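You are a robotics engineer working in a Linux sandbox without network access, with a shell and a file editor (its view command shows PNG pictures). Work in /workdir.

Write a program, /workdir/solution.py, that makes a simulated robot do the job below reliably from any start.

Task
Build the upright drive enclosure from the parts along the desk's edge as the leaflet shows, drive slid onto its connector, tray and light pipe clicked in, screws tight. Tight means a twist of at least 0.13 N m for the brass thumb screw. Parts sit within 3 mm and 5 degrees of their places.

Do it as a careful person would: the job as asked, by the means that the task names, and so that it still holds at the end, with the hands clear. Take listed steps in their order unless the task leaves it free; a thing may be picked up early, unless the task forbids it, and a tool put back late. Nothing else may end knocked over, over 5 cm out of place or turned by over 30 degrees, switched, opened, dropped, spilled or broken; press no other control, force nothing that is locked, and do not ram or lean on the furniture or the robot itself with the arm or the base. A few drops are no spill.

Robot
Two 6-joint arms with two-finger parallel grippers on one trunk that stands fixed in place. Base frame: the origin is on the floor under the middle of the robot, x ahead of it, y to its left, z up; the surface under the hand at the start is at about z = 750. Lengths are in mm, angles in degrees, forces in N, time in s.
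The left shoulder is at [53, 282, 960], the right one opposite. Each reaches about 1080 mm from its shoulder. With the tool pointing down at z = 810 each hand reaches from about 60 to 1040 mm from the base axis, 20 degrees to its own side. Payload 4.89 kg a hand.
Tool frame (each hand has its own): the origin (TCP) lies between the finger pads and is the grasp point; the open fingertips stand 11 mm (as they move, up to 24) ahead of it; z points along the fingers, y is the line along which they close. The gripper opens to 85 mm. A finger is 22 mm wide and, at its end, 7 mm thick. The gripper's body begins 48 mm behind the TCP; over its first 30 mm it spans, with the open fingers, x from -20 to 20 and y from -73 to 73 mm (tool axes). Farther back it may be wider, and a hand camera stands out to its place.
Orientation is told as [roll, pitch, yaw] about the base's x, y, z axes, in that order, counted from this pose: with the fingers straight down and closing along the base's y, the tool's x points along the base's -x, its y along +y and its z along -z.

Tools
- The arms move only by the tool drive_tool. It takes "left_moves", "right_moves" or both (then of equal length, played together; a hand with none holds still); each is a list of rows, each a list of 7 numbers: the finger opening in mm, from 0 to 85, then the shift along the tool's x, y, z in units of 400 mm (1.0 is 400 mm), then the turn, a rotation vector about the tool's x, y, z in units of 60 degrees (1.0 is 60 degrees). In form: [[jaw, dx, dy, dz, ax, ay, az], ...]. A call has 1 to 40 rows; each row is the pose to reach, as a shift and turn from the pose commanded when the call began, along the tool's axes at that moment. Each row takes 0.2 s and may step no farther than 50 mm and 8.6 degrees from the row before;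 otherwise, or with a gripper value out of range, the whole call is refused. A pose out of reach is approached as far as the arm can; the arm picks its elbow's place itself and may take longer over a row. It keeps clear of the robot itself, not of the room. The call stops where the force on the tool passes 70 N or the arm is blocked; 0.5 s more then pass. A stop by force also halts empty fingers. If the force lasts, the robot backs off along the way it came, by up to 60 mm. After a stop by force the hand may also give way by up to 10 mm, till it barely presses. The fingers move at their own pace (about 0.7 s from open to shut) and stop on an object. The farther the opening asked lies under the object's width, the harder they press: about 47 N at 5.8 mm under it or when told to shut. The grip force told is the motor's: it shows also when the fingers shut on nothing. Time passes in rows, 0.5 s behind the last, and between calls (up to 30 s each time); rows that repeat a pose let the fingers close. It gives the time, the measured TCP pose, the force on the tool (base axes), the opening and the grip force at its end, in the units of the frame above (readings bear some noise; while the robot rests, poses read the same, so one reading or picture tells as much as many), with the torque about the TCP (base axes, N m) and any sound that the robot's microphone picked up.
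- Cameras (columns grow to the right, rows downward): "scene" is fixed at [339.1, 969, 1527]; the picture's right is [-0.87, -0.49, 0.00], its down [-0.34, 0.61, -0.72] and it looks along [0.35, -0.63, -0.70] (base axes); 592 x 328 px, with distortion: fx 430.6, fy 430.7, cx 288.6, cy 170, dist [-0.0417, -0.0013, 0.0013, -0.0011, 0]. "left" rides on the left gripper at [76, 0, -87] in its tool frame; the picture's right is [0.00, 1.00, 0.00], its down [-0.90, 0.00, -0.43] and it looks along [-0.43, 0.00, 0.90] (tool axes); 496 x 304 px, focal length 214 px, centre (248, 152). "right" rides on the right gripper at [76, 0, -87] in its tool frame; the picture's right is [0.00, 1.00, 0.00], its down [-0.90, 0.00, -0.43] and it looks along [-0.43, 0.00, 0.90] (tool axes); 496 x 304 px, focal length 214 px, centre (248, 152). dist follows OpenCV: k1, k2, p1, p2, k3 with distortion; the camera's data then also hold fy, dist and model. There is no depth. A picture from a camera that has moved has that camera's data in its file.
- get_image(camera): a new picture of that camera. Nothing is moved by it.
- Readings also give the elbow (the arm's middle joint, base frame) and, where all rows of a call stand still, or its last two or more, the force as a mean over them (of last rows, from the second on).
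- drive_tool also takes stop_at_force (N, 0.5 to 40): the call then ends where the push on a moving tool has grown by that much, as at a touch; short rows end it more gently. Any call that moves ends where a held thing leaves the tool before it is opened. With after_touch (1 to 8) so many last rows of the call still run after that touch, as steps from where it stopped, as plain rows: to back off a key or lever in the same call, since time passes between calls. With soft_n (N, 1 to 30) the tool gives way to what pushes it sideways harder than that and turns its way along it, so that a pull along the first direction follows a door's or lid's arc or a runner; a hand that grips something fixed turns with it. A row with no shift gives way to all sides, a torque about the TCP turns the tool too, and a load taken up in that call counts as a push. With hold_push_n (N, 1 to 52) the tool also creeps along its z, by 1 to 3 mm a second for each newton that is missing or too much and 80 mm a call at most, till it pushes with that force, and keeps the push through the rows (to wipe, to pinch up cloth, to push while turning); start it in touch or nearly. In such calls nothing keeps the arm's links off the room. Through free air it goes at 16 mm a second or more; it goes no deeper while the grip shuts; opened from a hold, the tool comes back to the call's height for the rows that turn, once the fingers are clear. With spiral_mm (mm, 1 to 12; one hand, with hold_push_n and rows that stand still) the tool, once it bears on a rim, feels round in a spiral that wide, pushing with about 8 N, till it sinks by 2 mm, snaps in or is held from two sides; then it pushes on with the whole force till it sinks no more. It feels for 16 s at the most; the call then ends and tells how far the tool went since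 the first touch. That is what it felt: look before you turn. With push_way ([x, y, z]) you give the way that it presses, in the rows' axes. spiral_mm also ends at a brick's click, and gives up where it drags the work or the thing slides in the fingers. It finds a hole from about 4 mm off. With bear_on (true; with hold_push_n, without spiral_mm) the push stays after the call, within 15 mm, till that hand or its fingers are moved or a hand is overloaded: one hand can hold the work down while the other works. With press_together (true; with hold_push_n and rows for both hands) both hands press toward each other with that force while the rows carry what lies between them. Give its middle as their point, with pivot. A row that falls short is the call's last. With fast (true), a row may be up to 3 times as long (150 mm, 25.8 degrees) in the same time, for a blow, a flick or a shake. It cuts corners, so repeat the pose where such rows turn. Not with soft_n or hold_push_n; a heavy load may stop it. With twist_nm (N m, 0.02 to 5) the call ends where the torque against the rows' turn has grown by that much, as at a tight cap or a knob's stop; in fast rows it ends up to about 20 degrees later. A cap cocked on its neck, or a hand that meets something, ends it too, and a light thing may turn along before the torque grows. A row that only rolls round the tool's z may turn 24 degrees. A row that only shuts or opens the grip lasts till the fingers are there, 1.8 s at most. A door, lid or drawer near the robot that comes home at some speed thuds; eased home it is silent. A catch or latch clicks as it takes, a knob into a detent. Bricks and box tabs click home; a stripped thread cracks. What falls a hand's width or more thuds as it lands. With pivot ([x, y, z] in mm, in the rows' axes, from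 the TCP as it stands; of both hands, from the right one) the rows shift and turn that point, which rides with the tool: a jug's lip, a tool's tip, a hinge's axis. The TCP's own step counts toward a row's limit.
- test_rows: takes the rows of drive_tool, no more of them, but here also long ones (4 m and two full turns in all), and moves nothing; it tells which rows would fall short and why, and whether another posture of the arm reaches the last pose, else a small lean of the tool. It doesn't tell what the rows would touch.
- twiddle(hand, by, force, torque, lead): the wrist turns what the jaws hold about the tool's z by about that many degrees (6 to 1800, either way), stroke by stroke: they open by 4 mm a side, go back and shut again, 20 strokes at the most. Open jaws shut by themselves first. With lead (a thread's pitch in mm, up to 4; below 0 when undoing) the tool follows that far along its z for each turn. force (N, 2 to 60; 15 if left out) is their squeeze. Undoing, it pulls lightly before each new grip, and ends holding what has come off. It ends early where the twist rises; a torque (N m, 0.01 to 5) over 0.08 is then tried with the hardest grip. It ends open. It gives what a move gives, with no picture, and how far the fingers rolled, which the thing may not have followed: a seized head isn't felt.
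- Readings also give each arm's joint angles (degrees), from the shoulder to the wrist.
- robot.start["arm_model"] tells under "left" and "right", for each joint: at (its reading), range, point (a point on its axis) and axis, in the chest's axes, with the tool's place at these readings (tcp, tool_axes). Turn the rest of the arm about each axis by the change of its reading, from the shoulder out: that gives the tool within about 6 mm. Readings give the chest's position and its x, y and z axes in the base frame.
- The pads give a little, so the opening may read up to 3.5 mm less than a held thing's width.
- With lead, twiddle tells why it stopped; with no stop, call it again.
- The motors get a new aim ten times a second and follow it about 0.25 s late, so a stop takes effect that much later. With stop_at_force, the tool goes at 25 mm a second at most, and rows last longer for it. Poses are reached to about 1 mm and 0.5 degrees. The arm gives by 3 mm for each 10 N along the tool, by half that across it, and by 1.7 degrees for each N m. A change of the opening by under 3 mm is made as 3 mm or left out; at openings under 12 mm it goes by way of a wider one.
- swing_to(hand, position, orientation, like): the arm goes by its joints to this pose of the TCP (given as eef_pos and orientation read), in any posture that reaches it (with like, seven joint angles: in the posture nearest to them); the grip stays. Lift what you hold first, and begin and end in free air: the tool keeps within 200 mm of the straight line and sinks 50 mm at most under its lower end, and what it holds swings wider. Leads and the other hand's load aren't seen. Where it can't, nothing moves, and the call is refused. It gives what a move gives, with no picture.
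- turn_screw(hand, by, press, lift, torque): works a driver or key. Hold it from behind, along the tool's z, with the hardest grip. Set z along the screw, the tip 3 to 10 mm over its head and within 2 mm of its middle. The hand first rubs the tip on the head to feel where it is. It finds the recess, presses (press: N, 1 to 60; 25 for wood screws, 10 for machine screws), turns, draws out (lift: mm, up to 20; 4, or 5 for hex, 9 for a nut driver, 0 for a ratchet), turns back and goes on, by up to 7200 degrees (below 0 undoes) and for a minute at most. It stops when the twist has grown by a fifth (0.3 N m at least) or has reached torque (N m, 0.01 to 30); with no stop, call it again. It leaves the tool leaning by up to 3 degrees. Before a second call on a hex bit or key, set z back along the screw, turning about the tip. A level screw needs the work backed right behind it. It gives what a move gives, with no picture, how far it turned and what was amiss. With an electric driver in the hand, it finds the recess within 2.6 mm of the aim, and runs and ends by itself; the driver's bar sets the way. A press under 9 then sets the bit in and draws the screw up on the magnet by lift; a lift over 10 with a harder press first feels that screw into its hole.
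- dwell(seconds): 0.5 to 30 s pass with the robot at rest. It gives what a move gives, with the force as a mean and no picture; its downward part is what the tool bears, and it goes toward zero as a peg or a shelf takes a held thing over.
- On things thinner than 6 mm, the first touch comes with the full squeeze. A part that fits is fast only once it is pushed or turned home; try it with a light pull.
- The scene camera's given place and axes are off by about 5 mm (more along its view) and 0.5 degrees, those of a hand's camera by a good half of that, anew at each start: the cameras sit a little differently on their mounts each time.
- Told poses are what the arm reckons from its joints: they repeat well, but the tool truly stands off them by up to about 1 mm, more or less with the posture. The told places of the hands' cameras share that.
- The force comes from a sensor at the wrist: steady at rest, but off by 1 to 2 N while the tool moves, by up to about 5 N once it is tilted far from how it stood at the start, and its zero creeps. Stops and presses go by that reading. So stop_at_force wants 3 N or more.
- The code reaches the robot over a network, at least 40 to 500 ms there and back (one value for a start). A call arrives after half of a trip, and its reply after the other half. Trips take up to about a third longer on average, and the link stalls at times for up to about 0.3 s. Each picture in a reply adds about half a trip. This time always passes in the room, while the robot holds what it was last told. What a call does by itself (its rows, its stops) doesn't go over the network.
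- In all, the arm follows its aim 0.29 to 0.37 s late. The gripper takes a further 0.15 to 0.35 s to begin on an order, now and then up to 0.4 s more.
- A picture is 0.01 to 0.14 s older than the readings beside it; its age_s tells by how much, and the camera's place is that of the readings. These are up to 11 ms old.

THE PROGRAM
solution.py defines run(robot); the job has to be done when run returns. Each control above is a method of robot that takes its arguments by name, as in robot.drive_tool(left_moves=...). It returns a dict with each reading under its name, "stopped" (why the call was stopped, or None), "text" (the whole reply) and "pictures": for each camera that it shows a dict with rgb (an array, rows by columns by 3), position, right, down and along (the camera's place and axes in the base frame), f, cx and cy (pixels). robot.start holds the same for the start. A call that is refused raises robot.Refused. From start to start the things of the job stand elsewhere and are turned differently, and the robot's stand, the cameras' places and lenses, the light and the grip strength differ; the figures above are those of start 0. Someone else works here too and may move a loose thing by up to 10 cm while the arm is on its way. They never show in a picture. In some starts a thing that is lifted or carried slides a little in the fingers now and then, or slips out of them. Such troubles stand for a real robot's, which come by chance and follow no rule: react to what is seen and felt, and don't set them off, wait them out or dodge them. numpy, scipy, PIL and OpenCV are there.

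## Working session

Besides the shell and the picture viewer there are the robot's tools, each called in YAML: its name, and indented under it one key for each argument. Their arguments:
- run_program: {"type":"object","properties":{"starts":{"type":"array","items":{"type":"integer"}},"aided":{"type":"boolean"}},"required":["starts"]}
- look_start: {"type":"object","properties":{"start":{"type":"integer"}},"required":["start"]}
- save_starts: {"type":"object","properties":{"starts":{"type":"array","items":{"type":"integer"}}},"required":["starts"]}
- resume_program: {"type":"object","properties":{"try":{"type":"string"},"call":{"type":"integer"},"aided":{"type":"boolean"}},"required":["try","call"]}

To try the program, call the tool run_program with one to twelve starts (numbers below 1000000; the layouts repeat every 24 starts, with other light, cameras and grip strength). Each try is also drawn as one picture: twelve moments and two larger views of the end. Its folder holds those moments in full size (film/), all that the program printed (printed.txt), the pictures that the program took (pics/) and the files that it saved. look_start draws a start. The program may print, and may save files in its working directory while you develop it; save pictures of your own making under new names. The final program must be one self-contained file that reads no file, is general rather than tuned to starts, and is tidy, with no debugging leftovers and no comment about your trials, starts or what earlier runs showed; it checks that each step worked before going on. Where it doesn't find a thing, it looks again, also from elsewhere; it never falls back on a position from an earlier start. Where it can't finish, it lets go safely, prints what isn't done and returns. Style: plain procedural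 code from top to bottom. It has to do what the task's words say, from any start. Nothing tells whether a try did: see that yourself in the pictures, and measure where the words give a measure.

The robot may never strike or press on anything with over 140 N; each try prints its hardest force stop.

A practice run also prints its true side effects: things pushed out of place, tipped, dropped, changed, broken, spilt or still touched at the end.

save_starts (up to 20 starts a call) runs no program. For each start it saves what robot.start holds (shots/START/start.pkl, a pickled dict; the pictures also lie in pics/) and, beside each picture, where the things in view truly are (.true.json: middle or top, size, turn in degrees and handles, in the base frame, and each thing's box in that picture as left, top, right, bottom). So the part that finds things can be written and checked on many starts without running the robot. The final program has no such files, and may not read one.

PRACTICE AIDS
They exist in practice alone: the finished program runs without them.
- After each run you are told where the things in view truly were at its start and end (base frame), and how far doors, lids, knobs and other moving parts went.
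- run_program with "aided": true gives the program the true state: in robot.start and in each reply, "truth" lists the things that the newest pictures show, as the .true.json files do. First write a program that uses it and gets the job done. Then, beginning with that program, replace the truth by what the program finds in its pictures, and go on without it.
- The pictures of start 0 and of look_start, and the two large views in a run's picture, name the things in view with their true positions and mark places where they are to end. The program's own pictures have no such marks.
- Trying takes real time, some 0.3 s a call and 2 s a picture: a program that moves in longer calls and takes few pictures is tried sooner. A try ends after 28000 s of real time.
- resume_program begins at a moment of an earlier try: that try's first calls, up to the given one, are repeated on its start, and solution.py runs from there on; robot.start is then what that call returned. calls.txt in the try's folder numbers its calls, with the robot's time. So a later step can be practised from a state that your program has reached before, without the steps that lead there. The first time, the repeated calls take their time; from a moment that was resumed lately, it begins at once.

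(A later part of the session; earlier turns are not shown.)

```bash
cd /workdir && cat dev/src/30_fit.py dev/src/35_calibrate.py dev/src/40_find.py; cat dev/dv.py; cat dev/build.sh
```

```text
# ---------------------------------------------------------------- fitting shapes to pictures

LIGHT = ((np.arange(256) / 64) ** 2.2).astype(np.float32)


def project(view, points):
    """Pixels and depths of points of the base frame."""
    local = carry(inv(view.pose), points)
    return view.f * local[..., :2] / np.maximum(local[..., 2:], 1) + view.centre, local[..., 2]


def colours_at(image, pixels):
    return cv2.remap(image, pixels.astype(np.float32), None, cv2.INTER_CUBIC, borderMode=cv2.BORDER_REPLICATE)


def in_sight(view, points, screens=()):
    """Which points lie within the picture, with neither the fingers nor the screens before them."""
    pixels, depth = project(view, points)
    seen = (depth > 25) & (abs(pixels - view.centre) < view.centre - 3).all(axis=1)
    for body in *view.hand, *screens:
        if seen.any():
            seen[seen] = ~screened(body, view.pose[:3, 3], points[seen], 0.8)
    return seen


def make_view(rgb, hand, mount, width, f, centre):
    """A picture, with the poses of the hand and its camera, and the pixels that the fingers leave clear."""
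    view = SimpleNamespace(rgb=rgb, tool=hand, pose=hand @ mount, f=f, centre=centre, hand=hand_bodies(hand, width)[:1])
    rows, columns = np.mgrid[2:rgb.shape[0]:4, 2:rgb.shape[1]:4]
    rays = np.dstack([columns - centre[0], rows - centre[1], 0 * rows + f]).reshape(-1, 3)
    clear = ~screened(view.hand[0], view.pose[:3, 3], carry(view.pose, rays), 1).reshape(rows.shape)
    view.clear = cv2.resize(clear.astype(np.uint8), rgb.shape[1::-1])
    return view


def visible_edges(bodies, view, screens=()):
    """Points on the edges in sight, the edges' directions, and which of them border a face that is lit from above."""
    eye, edges = view.pose[:3, 3], []
    for shape, pose in bodies:
        points = carry(pose, shape.points)
        facing = (shape.normals * (carry(inv(pose), eye) - shape.points)).sum(axis=2) > 0
        seen = np.where(shape.rounded, facing[0] != facing[1], facing[0] | facing[1])
        for body in bodies:
            seen[seen] = ~screened(body, eye, points[seen], -0.05)
        seen[seen] = in_sight(view, points[seen], screens)
        lit = (facing & (shape.normals @ pose[2, :3] > 0.6)).any(axis=0)
        edges.append((points[seen], shape.along[seen] @ pose[:3, :3].T, lit[seen]))
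    return [np.concatenate(column) for column in zip(*edges)]


def edges_across(view, pixels, tangents, normals, reach):
    """Offsets and weights of the picture's edges that cross the normals within `reach` pixels."""
    offsets = np.arange(-reach - 1.5, reach + 1.6, 0.5)
    lines, image = pixels[:, None] + offsets[:, None] * normals[:, None], LIGHT[view.rgb]
    strips = np.array([colours_at(image, lines + aside * tangents[:, None]) for aside in (-1.2, 0, 1.2)])
    profile = strips.mean(axis=0)
    rise = norm(profile[:, 3:] - profile[:, :-3], axis=2)
    before, here, after = rise[:, :-2], rise[:, 1:-1], rise[:, 2:]
    skew = norm(strips[2] - strips[0], axis=2)[:, 2:-3]
    level = (abs(profile[:, 4:-1] + profile[:, 1:-4]).mean(axis=2) / 2 + 0.03) ** 0.77
    contrast = np.maximum(0, (here - 0.6 * skew) / level - 0.1) * ((here > before) & (here >= after))
    strongest = cv2.dilate(contrast, np.ones((1, 11)))
    weights = contrast / (contrast + 0.2) * np.minimum(1, 2.5 * contrast / (strongest + 1e-6)) ** 2
    places = offsets[2:-3] + 0.25 + 0.25 * ((after - before) / (2 * here - before - after + 1e-9)).clip(-1, 1)
    best = np.argsort(-weights, axis=1)[:, :2 + reach // 3]
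    return np.take_along_axis(places, best, axis=1), np.take_along_axis(weights, best, axis=1)


def edge_cues(view, points, along, lit, frame, reach):
    """For each expected edge point: how a step in the frame moves it, the edges found near it, and its trust."""
    pixels, _ = project(view, points)
    runs = project(view, points + along)[0] - pixels
    tangents = unit(runs)
    normals = tangents[:, ::-1] * (1, -1)
    slopes = [((project(view, carry(frame @ nudge(step) @ inv(frame), points))[0] - pixels) * normals).sum(axis=1)
              for step in 0.01 * np.eye(6)]
    places, weights = edges_across(view, pixels, tangents, normals, reach)
    near = cKDTree(pixels).query(pixels, 12)[1] % len(pixels)
    apart = ((pixels[near] - pixels[:, None]) * normals[:, None]).sum(axis=2)
    rival = ((abs((tangents[near] * tangents[:, None]).sum(axis=2)) > 0.95)
             & (norm(np.cross(points[near] - points[:, None], along[:, None]), axis=2) > 0.8))
    merged = (rival & (abs(apart) < 2) & (lit[near] >= lit[:, None])).any(axis=1)
    trust = np.minimum(1, 1.5 * norm(runs, axis=1)) * np.where(merged, 0.05, np.where(lit, 1, 0.5))
    if reach <= 3:
        claimed = abs(places[..., None] - apart[:, None]) + 1 < abs(places[..., None])
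        weights = weights * ~(claimed & rival[:, None]).any(axis=2)
    return 100 * np.array(slopes).T, places, weights * trust[:, None], trust


def fit(bodies, views, frame, spread, screens=()):
    """Finds the rigid motion, within about `spread` in the frame's axes, that lays the bodies on the pictures' edges.

    Gives the motion and the share of their edges that the pictures bear out.
    """
    spread = np.array(spread, float)
    total, match = np.zeros(6), 0.0
    depth = min(norm(carry(pose, shape.middle) - view.pose[:3, 3]) for view in views for shape, pose in bodies)
    widest = int(np.clip(2.5 * spread[:3].max() * views[0].f / depth + 3, 4, 18))
    for reach, widths in (widest, (2.5, 2, 1.5, 1, 1, 0.7)), (3, (1.2, 0.8, 0.6)), (3, (0.6, 0.5, 0.5)):
        motion = frame @ nudge(total) @ inv(frame)
        moved = [(shape, motion @ pose) for shape, pose in bodies]
        edges = [(view, *visible_edges(moved, view, screens)) for view in views]
        cues = [edge_cues(*seen, motion @ frame, reach) for seen in edges if len(seen[1]) >= 8]
        if not cues:
            return np.eye(4), 0.0
        every = 1 + sum(len(cue[0]) for cue in cues) // (500 if reach > 3 else 2000)
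        slopes, places, weights, trust = (np.concatenate(column)[::every] for column in zip(*cues))
        steps = np.random.default_rng(0).normal(size=(60 if reach > 3 else 1, 6)) * spread
        steps[0] = 0
        for width in widths:
            misses = places - (steps @ slopes.T)[..., None]
            pulls = weights * np.exp(-0.5 * (misses / width) ** 2)
            miss = np.take_along_axis(misses, pulls.argmax(axis=2)[..., None], axis=2)[..., 0]
            pull = pulls.max(axis=2)
            stiffness = (slopes.T * pull[:, None]) @ slopes + np.diag(spread ** -2)
            force = (pull * miss) @ slopes - (total + steps) / spread ** 2
            steps = steps + np.linalg.solve(stiffness, force[..., None])[..., 0]
        matches = pull.sum(axis=1) / (trust.sum() + 2)
        best = np.argmax(matches - 0.003 * (((total + steps) / spread) ** 2).sum(axis=1))
        total, match = step_of(nudge(total) @ nudge(steps[best])), matches[best]
    return frame @ nudge(total) @ inv(frame), match


def mount_from_fingers(views, mount, offsets):
    """The camera's pose on its hand, shifted until the bright sides of the open fingers are where they are seen."""
    sides = make_shape(*both_sides(box((7, 11.4), (43.75, 49), (-26.5, 7.3))), spacing=1)
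    from_hand = [SimpleNamespace(**{**vars(view), 'pose': mount, 'hand': []}) for view in views]
    guesses = [shift(*offset) for offset in itertools.product(offsets, repeat=3)]
    fits = [(*fit([(sides, guess)], from_hand, guess, (2, 2, 2, 0.001, 0.001, 0.001)), guess) for guess in guesses]
    motion, _, guess = max(fits, key=lambda result: result[1])
    return inv(motion @ guess) @ mount


def mount_from_parallax(views, mount):
    """The camera's pose on its hand, turned about the fingers until the rays to features seen twice meet."""
    sift = cv2.SIFT_create(1200, contrastThreshold=0.012, enable_precise_upscale=True)
    features, pairs = [], []
    for view in views:
        keys, codes = sift.detectAndCompute(cv2.cvtColor(view.rgb, cv2.COLOR_RGB2GRAY), cv2.erode(view.clear, disc(6)))
        rays = np.array([[*(key.pt - view.centre) / view.f, 1] for key in keys])
        ways = rays @ view.pose[:3, :3].T
        spots = view.pose[:3, 3] + ways * (DESK - view.pose[2, 3]) / ways[:, 2:]
        features.append(SimpleNamespace(tool=view.tool, rays=rays, codes=codes, spots=spots))
    for a, b in itertools.combinations(features, 2):
        near = norm(a.spots[:, None] - b.spots, axis=2) < 40
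        pairs += [(a.rays[match.queryIdx], b.rays[match.trainIdx], inv(a.tool) @ b.tool)
                  for match in cv2.BFMatcher().match(a.codes, b.codes, near.astype(np.uint8)) if match.distance < 230]
    first, second, between = (np.array(column) for column in zip(*pairs))

    def turned(angles):
        return shift(9, 0, -10) @ turn(*angles) @ shift(-9, 0, 10) @ mount

    def misses(angles):
        relative = inv(turned(angles)) @ between @ turned(angles)
        essential = np.cross(relative[:, :3, 3:], relative[:, :3, :3], axis=1)
        line_a, line_b = np.einsum('nij,nj->ni', essential, second), np.einsum('nij,ni->nj', essential, first)
        return views[0].f * (first * line_a).sum(axis=1) / norm(np.c_[line_a[:, :2], line_b[:, :2]], axis=1)

    guess = min(itertools.product(np.arange(-0.9, 1, 0.3), repeat=3), key=lambda angles: np.minimum(abs(misses(angles)), 1).sum())
    return turned(guess + least_squares(lambda more: misses(guess + more), np.zeros(3), loss='cauchy', f_scale=0.3).x)


def calibrate(views):
    rough = mount_from_fingers(views[:4], CAMERA, (-5, 0, 5))
    return mount_from_fingers(views, mount_from_parallax(views, rough), (0,))


# ---------------------------------------------------------------- finding things in pictures

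UPRIGHT = np.eye(4)
# The ways in which a part can lie on the desk, and how readily each is believed.
RESTS = {'tray': [(UPRIGHT, 1), (turn(x=91.8), 1), (turn(x=-91.8), 1)],
         'board': [(UPRIGHT, 1), (turn(y=90), 0.7), (turn(x=90), 0.7), (turn(x=-90), 0.7)],
         'wedge': [(UPRIGHT, 1), (turn(y=90), 0.7), (turn(x=90), 0.7)],
         'rail': [(UPRIGHT, 1), (turn(x=90), 1), (turn(y=90), 0.7), (turn(x=180), 0.7)],
         'screw': [(UPRIGHT, 1), (turn(y=90), 1), (turn(y=180), 0.7)],
         'pipe': [(turn(y=90), 1), (UPRIGHT, 0.7), (turn(y=180), 0.7)]}
TILTING = 'stand', 'tray', 'board', 'sleeve'
# Spots that tell a part's ends apart, and the mix of colours in which they stand out.
TELLTALES = {'stand': (ARROWS['stand'].mean(axis=0, keepdims=True), (1, -1, 0)),
             'sleeve': (ARROWS['sleeve'].mean(axis=0, keepdims=True), (1, -1, 0)),
             'drive': (box(70, (-13, -13), (45, 80)), (1, 1, 1)),
             'board': (box((-14, -14), (9, 9), (35, 52)), (0, -1, 0))}


def likeness(rgb, colour):
    """How much pixels look like the colour in any usual light. Grey stands for white and bare metal too."""
    levels = np.log(np.float32(rgb) + 15)
    level = levels @ np.full(3, 1 / 3, np.float32)
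    tint = np.einsum('...i,...i', levels, levels) - 3 * level ** 2
    if not np.ptp(colour):
        return np.minimum(1, np.exp(2.2 * (level - 5.3))) * np.exp(-tint / 0.03)
    wanted = np.log(colour + 15)
    wanted -= wanted.mean()
    along = levels @ unit(wanted)
    return (along / norm(wanted)).clip(0, 1) ** 2 * np.exp((along ** 2 - tint) / (0.02 + 0.06 * along ** 2))


def plan_view(views, colour, area, height, cell, screens=()):
    """For each cell of a level area: how far the views agree that it has the colour.

    Screens that are higher or of a like colour are left out.
    """
    plane = np.array([[0, cell, area[0][0]], [cell, 0, area[0][1]], [0, 0, height], [0, 0, 1]])
    size = (np.subtract(area[1], area[0])[::-1] / cell).astype(int)
    solids = [carry(pose, solid) for shape, pose in screens for solid in shape.solids
              if carry(pose, solid)[:, 2].max() > height or norm(shape.colour - colour) < 70]
    total = 0
    for view in views:
        clear = view.clear.copy()
        for corners in solids:
            pixels, depth = project(view, corners)
            if depth.max() > 25:
                cv2.fillConvexPoly(clear, cv2.convexHull(pixels.round().astype(np.int32)), 0)
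        clear = cv2.erode(clear, None).astype(np.float32)
        lens = np.array([[view.f, 0, view.centre[0], 0], [0, view.f, view.centre[1], 0], [0, 0, 1, 0]])
        total += cv2.warpPerspective(np.dstack([likeness(view.rgb, colour) * clear, clear]), lens @ inv(view.pose) @ plane,
                                     size, flags=cv2.INTER_LINEAR | cv2.WARP_INVERSE_MAP)
    total += 0.05 * cv2.GaussianBlur(total, None, 20 / cell)
    return total[..., 0] / (total[..., 1] + 1e-4)


def disc(radius):
    return cv2.getStructuringElement(cv2.MORPH_ELLIPSE, (2 * radius + 1,) * 2)


def resting(kind, rest, x=0, y=0, yaw=0):
    """The pose of a part that lies on the desk in that way, with its middle over (x, y)."""
    middle, foot = carry(rest, SHAPES[kind].middle), carry(rest, SHAPES[kind].corners)[:, 2].min()
    return shift(x, y, DESK) @ turn(z=yaw) @ shift(-middle[0], -middle[1], -foot) @ rest


def outlines(kind, rest, views, area, screens, count):
    """The poses at which the outline of the part's top best fits a patch of its colour, with their scores."""
    shape, pose = SHAPES[kind], resting(kind, rest)
    cell = 1.5 if shape.radius < 20 else 2 + shape.radius // 100
    top = DESK + 5 if kind == 'leaflet' else carry(pose, shape.corners)[:, 2].max()
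    half = int((norm(carry(pose, shape.corners)[:, :2], axis=1).max()) / cell) + 8
    grid = np.mgrid[-half:half + 1, -half:half + 1, 0:7].transpose(1, 2, 3, 0) * (cell, cell, -1.8) + (0, 0, top - 1)
    inside = (distance(shape, carry(inv(pose), grid.reshape(-1, 3))) < 0).reshape(grid.shape[:3]).any(axis=2)
    inside = inside.astype(np.float32)
    around = cv2.dilate(inside, disc(7)) - cv2.dilate(inside, disc(1))
    template = inside / inside.sum() - 1.25 * around / around.sum()
    layer = plan_view(views, shape.colour, np.add(area, [[-half * cell], [half * cell]]), top - 1, cell, screens)
    scores, yaws = np.zeros((2, *layer[half:-half, half:-half].shape))
    period = next(90 * turns for turns in (1, 2, 4) if abs(np.rot90(inside, turns) - inside).sum() < 0.02 * inside.sum())
    for yaw in np.arange(0, period, min(15, 150 / half)):
        turned = cv2.warpAffine(template, cv2.getRotationMatrix2D((half, half), yaw, 1), template.shape)
        score = cv2.filter2D(layer, -1, turned)[half:-half, half:-half]
        yaws[score > scores] = yaw
        scores = np.maximum(scores, score)
    peaks = np.argwhere((scores == cv2.dilate(scores, np.ones((15, 15)))) & (scores > 0.05))
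    peaks = sorted(map(tuple, peaks), key=lambda peak: -scores[peak])[:count]
    return [(scores[peak], resting(kind, rest, *(area[0] + cell * np.array(peak)), yaws[peak])) for peak in peaks]


def right_way_round(kind, pose, views):
    """The pose, or the same turned end for end, whichever shows the part's telltale."""
    def contrast(candidate):
        spots, mix = TELLTALES[kind]
        spots, seen = carry(candidate, spots), []
        for view in views:
            open_to_view = in_sight(view, spots) & ~screened((SHAPES[kind], candidate), view.pose[:3, 3], spots, -0.05)
            seen += list(colours_at(view.rgb, project(view, spots)[0][None])[0, open_to_view] @ mix)
        return np.mean(seen) if seen else np.nan

    flipped = pose @ turn(z=180)
    if kind == 'leaflet':
        return pose if pose[0, 1] > 0 else flipped
    return flipped if kind in TELLTALES and contrast(flipped) > contrast(pose) else pose


def refined(kind, pose, views, screens, aside=1.5, up=1, tilt=0.1):
    """The pose fitted to the views, and how well it fits. It may be off by about that much to begin with."""
    shape = SHAPES[kind]
    spread = aside, aside, up, tilt, tilt, aside * (0.3 + 70 / norm(np.ptp(carry(pose, shape.corners), axis=0)[:2]))
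    motion, match = fit([(shape, pose)], views, shift(*carry(pose, shape.middle)), spread, screens)
    return motion @ pose, match


def desk_front(views):
    """Where the light floor gives way to the desk's dark top."""
    light = np.median(plan_view(views, SHAPES['leaflet'].colour, ((450, -400), (780, 400)), DESK, 5), axis=1)
    drops = [light[:row].mean() + light[row] - 2 * light[row + 2:row + 7].mean() - 0.002 * row for row in range(6, 58)]
    return 485 + 5 * np.argmax(drops)


def find(kind, views, area, screens):
    """The likeliest pose of such a part within the area, and its score."""
    best = None, 0
    for rest, odds in RESTS.get(kind, [(UPRIGHT, 1)]):
        for score, pose in outlines('drive holder' if kind == 'drive' else kind, rest, views, area, screens, 4):
            score *= odds
            if score > best[1]:
                tilt = 0.1 + (kind in TILTING)
                pose, _ = refined(kind, shift(z=2) @ right_way_round(kind, pose, views), views, screens, 3, 4, tilt / 3)
                pose, match = refined(kind, right_way_round(kind, pose, views), views, screens, 2, 1.5, tilt)
                best = max(best, (pose, score * match), key=lambda found: found[1])
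    return best


import os; os.environ['OPENBLAS_NUM_THREADS']='1'
import sys,pickle,glob,time; sys.path[:0]=['/workdir/dev','/workdir']
with open(f'/tmp/lib{os.getpid()}.py','w') as _f: _f.write(''.join(open(f).read() for f in sorted(glob.glob('/workdir/dev/src/*.py'))))
import shutil; shutil.move(_f.name,f'/workdir/dev/l{os.getpid()}'); os.replace(f'/workdir/dev/l{os.getpid()}','/workdir/dev/lib.py')
import lib
from lib import *
from mont import mont
np.set_printoptions(precision=2,suppress=True,linewidth=220)
cv2.setNumThreads(1)
def rundir(s): return f'/workdir/runs/{"011" if s<12 else "012"}_start{s}'
TRUTH=pickle.load(open('/workdir/dev/truth.pkl','rb'))
def load_view(f,mount=None,reading=True):
    d=pickle.load(open(f,'rb')); (h,c),=d['pictures'].items(); r=d.get('last',{h+'_gripper_width':85}); reading=reading and 'last' in d
    T=shift(*c['position']); T[:3,:3]=Rotation.from_matrix(np.array([c['right'],c['down'],c['along']]).T).as_matrix()
    tool=T@inv(lib.CAMERA); w=r[h+'_gripper_width']
    if reading: tool[:3,3]=r[h+'_eef_pos']
    return SimpleNamespace(**vars(make_view(c['rgb'],tool,mount[h] if mount else lib.CAMERA,w,c['f'],np.array([c['cx'],c['cy']])-0.5)),told=T,w=w,side=h,name=f.split('/')[-1][:-4],last=r,truth=d.get('truth'))
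def overlay(view,bodies,K=4,screens=(),pad=12,gain=1.3,size=None,centre=None):
    P=project(view,visible_edges(bodies,view,screens)[0])[0]
    if not len(P): return None
    lo=np.maximum(P.min(0)-pad,0).astype(int); hi=np.minimum(P.max(0)+pad,(496,304)).astype(int)
    if centre is not None:
        c=project(view,np.array(centre,float))[0]; lo=np.maximum(c-pad,0).astype(int); hi=np.minimum(c+pad,(496,304)).astype(int)
        if (hi-lo).min()<5: return None
    if size: K=min(size[0]/(hi-lo)[0],size[1]/(hi-lo)[1])
    im=cv2.resize(np.clip(view.rgb[lo[1]:hi[1],lo[0]:hi[0],::-1]*float(gain),0,255).astype(np.uint8),None,fx=K,fy=K,interpolation=cv2.INTER_CUBIC)
    for p in P: cv2.circle(im,tuple(np.round(((p-lo+0.5)*K-0.5)*8).astype(int)),8,(255,0,255),-1,cv2.LINE_AA,3)
    im=im[::-1,::-1].copy(); cv2.putText(im,getattr(view,'name',''),(3,12),0,0.45,(0,255,255),1)
    return im
def ortho(view,P,u,v,K=8):
    U,V=np.meshgrid(np.arange(u[0],u[1],1/K),np.arange(v[1],v[0],-1/K))
    px,_=project(view,carry(P,np.dstack([U,V,0*U])))
    return colours_at(view.rgb.astype(np.float32),px)
def gridded(im,u,v,K=8,gain=1.5,grid=10):
    im=np.clip(im[:,:,::-1]*float(gain),0,255).astype(np.uint8).copy()
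    for a in range(int(np.ceil(u[0]/grid))*grid,int(u[1]),grid):
        cv2.putText(im,str(a),(int((a-u[0])*K)-8,10),0,0.35,(0,255,255),1)
        for b in range(int(np.ceil(v[0]/grid))*grid,int(v[1]),grid):
            cv2.drawMarker(im,(int((a-u[0])*K),int((v[1]-b)*K)),(0,255,255),0,4)
            cv2.putText(im,str(b),(0,int((v[1]-b)*K)+4),0,0.35,(0,255,255),1)
    return im
def mounts(s):
    f=f'/workdir/v/mount{s}.pkl'
    if not os.path.exists(f):
        pickle.dump({h:calibrate([load_view(g) for g in sorted(glob.glob(rundir(s)+f'/{h}?.pkl'))]) for h in SIDES},open(f,'wb'))
    return pickle.load(open(f,'rb'))
def survey_views(s):
    m=mounts(s); return [load_view(g,m) for h in SIDES for g in sorted(glob.glob(rundir(s)+f'/{h}?.pkl'))]
def run_views(run,pat='*'):
    d=glob.glob(f'/workdir/runs/{run}*')[0]; m=mounts(int(d.split('start')[1]))
    return [load_view(g,m) for p in pat.split() for g in sorted(glob.glob(f'{d}/{p}.pkl'))]
NAMES={'enclosure stand':'stand','upright tray':'tray','damper pad':'pad','bridge board':'board','archive drive':'drive','locking wedge':'wedge','drive rail':'rail','upright sleeve':'sleeve','brass thumb screw':'screw','light pipe':'pipe','rail holder':'rail holder','enclosure parts holder':'parts holder','archive drive holder':'drive holder'}
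def guesses(t):
    k=NAMES[t['name']]; sh=SHAPES[k]; C=shift(*t['centre'][:2],np.mean([t['centre'][2],np.mean(t['foot_top_z'])])); y=t['yaw']; B=shift(*-sh.middle)
    if k in('board','drive'): return [C@turn(z=y-90)@B]
    if t['tilt']<30: return [C@turn(z=y)@B]
    if k in('tray','rail'): return [C@turn(z=y)@turn(x=sg*t['tilt'])@B for sg in(1,-1)]
    return [C@turn(z=a)@turn(y=t['tilt'])@B for a in range(0,360,20)]
def fit_truth(t,V,screens=()):
    k=NAMES[t['name']]; sh=SHAPES[k]; R=[]
    for g in guesses(t):
        mo,m=fit([(sh,g)],V,shift(*carry(g,sh.middle)),(1,1,1,2,2,6 if k=='pipe' else 1),screens); R.append((m,0,mo@g,g))
    return max(R,key=lambda r:r[0])
def poses(s): return pickle.load(open('/workdir/dev/poses.pkl','rb'))[s]
def pose_of(s,k,i=0): return [P for n,P in poses(s) if n==k][i]
def refit(k,P,V,sp=(1,1,1,.3,.3,1),screens=()):
    mo,m=fit([(SHAPES[k],P)],V,shift(*carry(P,SHAPES[k].middle)),sp,screens); return mo@P,m
def profile(V,P,a,b,u,v,ru,rv,K=20):
    """cross-section: mean edge strength of the line a-b (part frame) shifted by u,v over views"""
    U,W=np.meshgrid(np.arange(*ru,1/K),np.arange(rv[1],rv[0],-1/K)); acc=0
    for view in V:
        im=0
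        for t in np.linspace(0,1,25):
            pts=np.array(a)+(np.subtract(b,a))*t+U[...,None]*u+W[...,None]*v
            im=im+colours_at(16*np.sqrt(view.rgb.astype(np.float32)+10),project(view,carry(P,pts))[0])/25
        im=cv2.GaussianBlur(im,(0,0),2)
        g=np.sqrt((np.gradient(im,axis=0)**2+np.gradient(im,axis=1)**2).sum(2))*K
        acc=acc+g/(g+25)
    return np.repeat((acc/acc.max()*255)[...,None],3,2)
def crop(view,c,r,size=400,gain=1.5):
    c=np.array(c,float); px,d=project(view,c); k=r*view.f/d
    U,W=np.meshgrid(np.linspace(k,-k,size),np.linspace(k,-k,size))
    im=np.clip(colours_at(view.rgb.astype(np.float32),np.dstack([U,W])+px)[:,:,::-1]/255,0,1)**(1/gain)*255
    im=im.astype(np.uint8).copy(); cv2.putText(im,getattr(view,'name',''),(3,12),0,0.45,(0,255,255),1); return im
def xview(run,n):
    f=sorted(glob.glob(f'/workdir/runs/{run}*/v{n}*.pkl'))[0]; v=SimpleNamespace(**pickle.load(open(f,'rb'))); v.hand=hand_bodies(v.tool,v.w)[:1]
    v.things=[SimpleNamespace(**t) for t in v.things]; return v
def thing(v,k,i=0): return [t for t in v.things if t.kind==k][i]
#!/bin/bash
# build.sh [extra files] -> dev/lib.py (sources only) and solution.py (sources + extras)
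cd /workdir; cat dev/src/*.py > dev/lib.py; cat dev/src/*.py "$@" > solution.py
```

```bash
cd /workdir && rm -f dev/stop; dev/build.sh dev/trace.py && python -c "import solution"
```

```text
(no output)
```

run_program:
  starts: [18,19,4]
  aided: true

```text
start 18: the program ran to its end; ended at 1482 s after 540 calls; force stops 0; side effects: none; picture: runs/027_start18/film.png
truly, at the start (base frame, mm): enclosure stand middle [833.0, 37.0, 758.0], turned -97.0 degrees; damper pad middle [694.0, -2.0, 755.0], turned -76.0 degrees; damper pad middle [642.0, 259.0, 755.0], turned 35.0 degrees; bridge board middle [707.0, -275.0, 802.0], turned 0.0 degrees; locking wedge middle [707.0, -229.0, 806.0], turned -90.0 degrees; drive rail middle [888.0, -135.0, 757.0], turned -74.0 degrees; upright sleeve middle [817.0, 269.0, 810.0], turned -86.0 degrees; upright tray middle [807.0, -230.0, 813.0], turned 81.0 degrees; archive drive middle [729.0, 217.0, 805.0], turned 3.0 degrees; brass thumb screw middle [683.0, 4.0, 771.0], turned -113.0 degrees; brass thumb screw middle [661.0, -46.0, 761.0], turned -107.0 degrees; light pipe middle [634.0, 105.0, 756.0], turned -89.0 degrees; archive drive holder middle [729.0, 217.0, 761.0], turned -87.0 degrees; enclosure leaflet middle [776.0, 632.0, 883.0], turned -80.0 degrees; enclosure parts holder middle [707.0, -184.0, 760.0], turned -90.0 degrees; hard drive middle [985.0, 525.0, 763.0], turned -86.0 degrees
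truly, at the end (base frame, mm): enclosure stand middle [821.0, 12.0, 758.0], turned -90.0 degrees; damper pad middle [821.0, -28.0, 771.0], turned 177.0 degrees; damper pad middle [820.0, 72.0, 771.0], turned 90.0 degrees; bridge board middle [707.0, -275.0, 802.0], turned 0.0 degrees; locking wedge middle [707.0, -229.0, 806.0], turned -90.0 degrees; drive rail middle [888.0, -135.0, 757.0], turned -74.0 degrees; upright sleeve middle [817.0, 269.0, 810.0], turned -86.0 degrees; upright tray middle [821.0, 12.0, 823.0], turned -90.0 degrees; archive drive middle [729.0, 217.0, 805.0], turned 3.0 degrees; brass thumb screw middle [808.0, -176.0, 762.0], turned -83.0 degrees; brass thumb screw middle [661.0, -46.0, 761.0], turned -107.0 degrees; light pipe middle [634.0, 105.0, 756.0], turned -89.0 degrees; enclosure leaflet middle [776.0, 632.0, 883.0], turned -80.0 degrees
truly, parts that move: screw box lid turns from 0 (shut) to 150 (open) degrees: -0 at the start, -0 to -0 on the way, -0 at the end; black enclosure power switch turns from -12 (shut) to 12 (open) degrees: -12 at the start, -12 to -12 on the way, -12 at the end
215 Setback: the pad does not sit right. fit_in<advance<advance
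266 Setback: there is no way to handle the pad. plan<next_move<advance<advance
300 Setback: there is no way to handle the pad. plan<next_move<advance<advance
334 Setback: there is no way to handle the pad. plan<next_move<advance<advance
368 Setback: there is no way to handle the pad. plan<next_move<advance<advance
402 Setback: there is no way to handle the pad. plan<next_move<advance<advance
436 Setback: there is no way to handle the pad. plan<next_move<advance<advance
470 Setback: there is no way to handle the pad. plan<next_move<advance<advance
504 Setback: there is no way to handle the pad. plan<next_move<advance<advance
538 Setback: there is no way to handle the pad. plan<next_move<advance<advance
540 Not fitted: pad, pad, board, drive, wedge, rail, sleeve, screw, screw, pipe.

start 19: the program ran to its end; ended at 1968 s after 670 calls; force stops 0; side effects: none; picture: runs/027_start19/film.png
truly, at the start (base frame, mm): enclosure stand middle [845.0, -56.0, 758.0], turned 88.0 degrees; damper pad middle [763.0, -87.0, 755.0], turned 142.0 degrees; damper pad middle [845.0, -324.0, 755.0], turned 114.0 degrees; damper pad middle [726.0, -365.0, 755.0], turned -175.0 degrees; bridge board middle [662.0, -376.0, 802.0], turned 0.0 degrees; locking wedge middle [662.0, -330.0, 806.0], turned -90.0 degrees; drive rail middle [639.0, -2.0, 757.0], turned -102.0 degrees; upright sleeve middle [796.0, 155.0, 810.0], turned 133.0 degrees; upright tray middle [775.0, -288.0, 813.0], turned -90.0 degrees; archive drive middle [649.0, 159.0, 805.0], turned -1.0 degrees; brass thumb screw middle [711.0, -244.0, 761.0], turned -50.0 degrees; brass thumb screw middle [637.0, -134.0, 761.0], turned 6.0 degrees; light pipe middle [595.0, -459.0, 756.0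], turned 65.0 degrees; archive drive holder middle [649.0, 159.0, 761.0], turned -91.0 degrees; enclosure parts holder middle [662.0, -285.0, 760.0], turned -90.0 degrees; rail holder middle [702.0, -60.0, 755.0], turned -90.0 degrees
truly, at the end (base frame, mm): enclosure stand middle [760.0, 26.0, 758.0], turned 120.0 degrees; damper pad middle [763.0, -87.0, 755.0], turned 142.0 degrees; damper pad middle [740.0, 62.0, 769.0], turned -150.0 degrees; damper pad middle [791.0, -27.0, 769.0], turned -60.0 degrees; bridge board middle [662.0, -376.0, 802.0], turned 0.0 degrees; locking wedge middle [662.0, -330.0, 806.0], turned -90.0 degrees; drive rail middle [639.0, -2.0, 757.0], turned -102.0 degrees; upright sleeve middle [796.0, 155.0, 810.0], turned 133.0 degrees; upright tray middle [760.0, 26.0, 823.0], turned 120.0 degrees; archive drive middle [649.0, 159.0, 805.0], turned -1.0 degrees; brass thumb screw middle [711.0, -244.0, 761.0], turned -50.0 degrees; brass thumb screw middle [637.0, -134.0, 761.0], turned 6.0 degrees; light pipe middle [595.0, -459.0, 756.0], turned 65.0 degrees; enclosure leaflet middle [750.0, 491.0, 883.0], turned -87.0 degrees; enclosure parts holder middle [662.0, -285.0, 760.0], turned -90.0 degrees
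truly, parts that move: screw box lid turns from 0 (shut) to 150 (open) degrees: -0 at the start, -0 to -0 on the way, -0 at the end
216 Setback: the fingers met something on their way to the pad. grasp<pick_up<advance<advance
266 Setback: the fingers met something on their way to the pad. grasp<pick_up<advance<advance
315 Setback: the fingers met something on their way to the pad. grasp<pick_up<advance<advance
364 Setback: the fingers met something on their way to the pad. grasp<pick_up<advance<advance
415 Setback: the fingers met something on their way to the pad. grasp<pick_up<advance<advance
465 Setback: the fingers met something on their way to the pad. grasp<pick_up<advance<advance
516 Setback: the fingers met something on their way to the pad. grasp<pick_up<advance<advance
565 Setback: the fingers met something on their way to the pad. grasp<pick_up<advance<advance
616 Setback: the fingers met something on their way to the pad. grasp<pick_up<advance<advance
666 Setback: the fingers met something on their way to the pad. grasp<pick_up<advance<advance
670 Not fitted: pad, board, drive, wedge, rail, sleeve, screw, screw, pipe.

start 4: the program ran to its end; ended at 1730 s after 680 calls; force stops 0; side effects: none; picture: runs/027_start4/film.png
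truly, at the start (base frame, mm): enclosure stand middle [845.0, 48.0, 760.0], turned -14.0 degrees; damper pad middle [640.0, 108.0, 755.0], turned 113.0 degrees; damper pad middle [594.0, -61.0, 755.0], turned 51.0 degrees; damper pad middle [826.0, 153.0, 755.0], turned 120.0 degrees; bridge board middle [662.0, -276.0, 802.0], turned 0.0 degrees; locking wedge middle [662.0, -230.0, 806.0], turned -90.0 degrees; drive rail middle [708.0, 69.0, 763.0], turned -75.0 degrees; upright sleeve middle [848.0, 268.0, 812.0], turned 19.0 degrees; upright tray middle [818.0, -210.0, 769.0], turned 27.0 degrees; archive drive middle [648.0, 287.0, 805.0], turned 12.0 degrees; brass thumb screw middle [608.0, -192.0, 761.0], turned -140.0 degrees; brass thumb screw middle [703.0, -368.0, 761.0], turned 151.0 degrees; light pipe middle [739.0, -51.0, 756.0], turned -44.0 degrees; archive drive holder middle [648.0, 287.0, 761.0], turned -78.0 degrees; enclosure parts holder middle [662.0, -185.0, 760.0], turned -90.0 degrees; rail holder middle [709.0, 69.0, 755.0], turned -75.0 degrees
truly, at the end (base frame, mm): enclosure stand middle [792.0, 0.0, 758.0], turned 105.0 degrees; damper pad middle [782.0, 38.0, 769.0], turned 15.0 degrees; damper pad middle [808.0, -60.0, 769.0], turned 104.0 degrees; damper pad middle [793.0, -11.0, 775.0], turned -75.0 degrees; locking wedge middle [662.0, -230.0, 806.0], turned -90.0 degrees; drive rail middle [708.0, 69.0, 763.0], turned -75.0 degrees; upright sleeve middle [784.0, 295.0, 810.0], turned 90.0 degrees; upright tray middle [792.0, 0.0, 823.0], turned 105.0 degrees; archive drive middle [648.0, 287.0, 805.0], turned 12.0 degrees; brass thumb screw middle [608.0, -192.0, 761.0], turned -140.0 degrees; brass thumb screw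 middle [703.0, -368.0, 761.0], turned 151.0 degrees; light pipe middle [739.0, -51.0, 756.0], turned -44.0 degrees; enclosure leaflet middle [749.0, 619.0, 883.0], turned -85.0 degrees; archive drive holder middle [648.0, 287.0, 761.0], turned -78.0 degrees
truly, parts that move: screw box lid turns from 0 (shut) to 150 (open) degrees: -0 at the start, -0 to -0 on the way, -0 at the end; black enclosure power switch turns from -12 (shut) to 12 (open) degrees: -12 at the start, -12 to -12 on the way, -12 at the end
288 Setback: the pad does not sit right. fit_in<advance<advance
363 Setback: the pad does not sit right. fit_in<advance<advance
408 Setback: the pad is not where it was. track<track<inspect<pick_up<advance<advance
474 Setback: there is no way to handle the pad. plan<next_move<advance<advance
508 Setback: there is no way to handle the pad. plan<next_move<advance<advance
542 Setback: there is no way to handle the pad. plan<next_move<advance<advance
576 Setback: there is no way to handle the pad. plan<next_move<advance<advance
610 Setback: there is no way to handle the pad. plan<next_move<advance<advance
644 Setback: there is no way to handle the pad. plan<next_move<advance<advance
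678 Setback: there is no way to handle the pad. plan<next_move<advance<advance
680 Not fitted: pad, board, drive, wedge, rail, sleeve, screw, screw, pipe.
```

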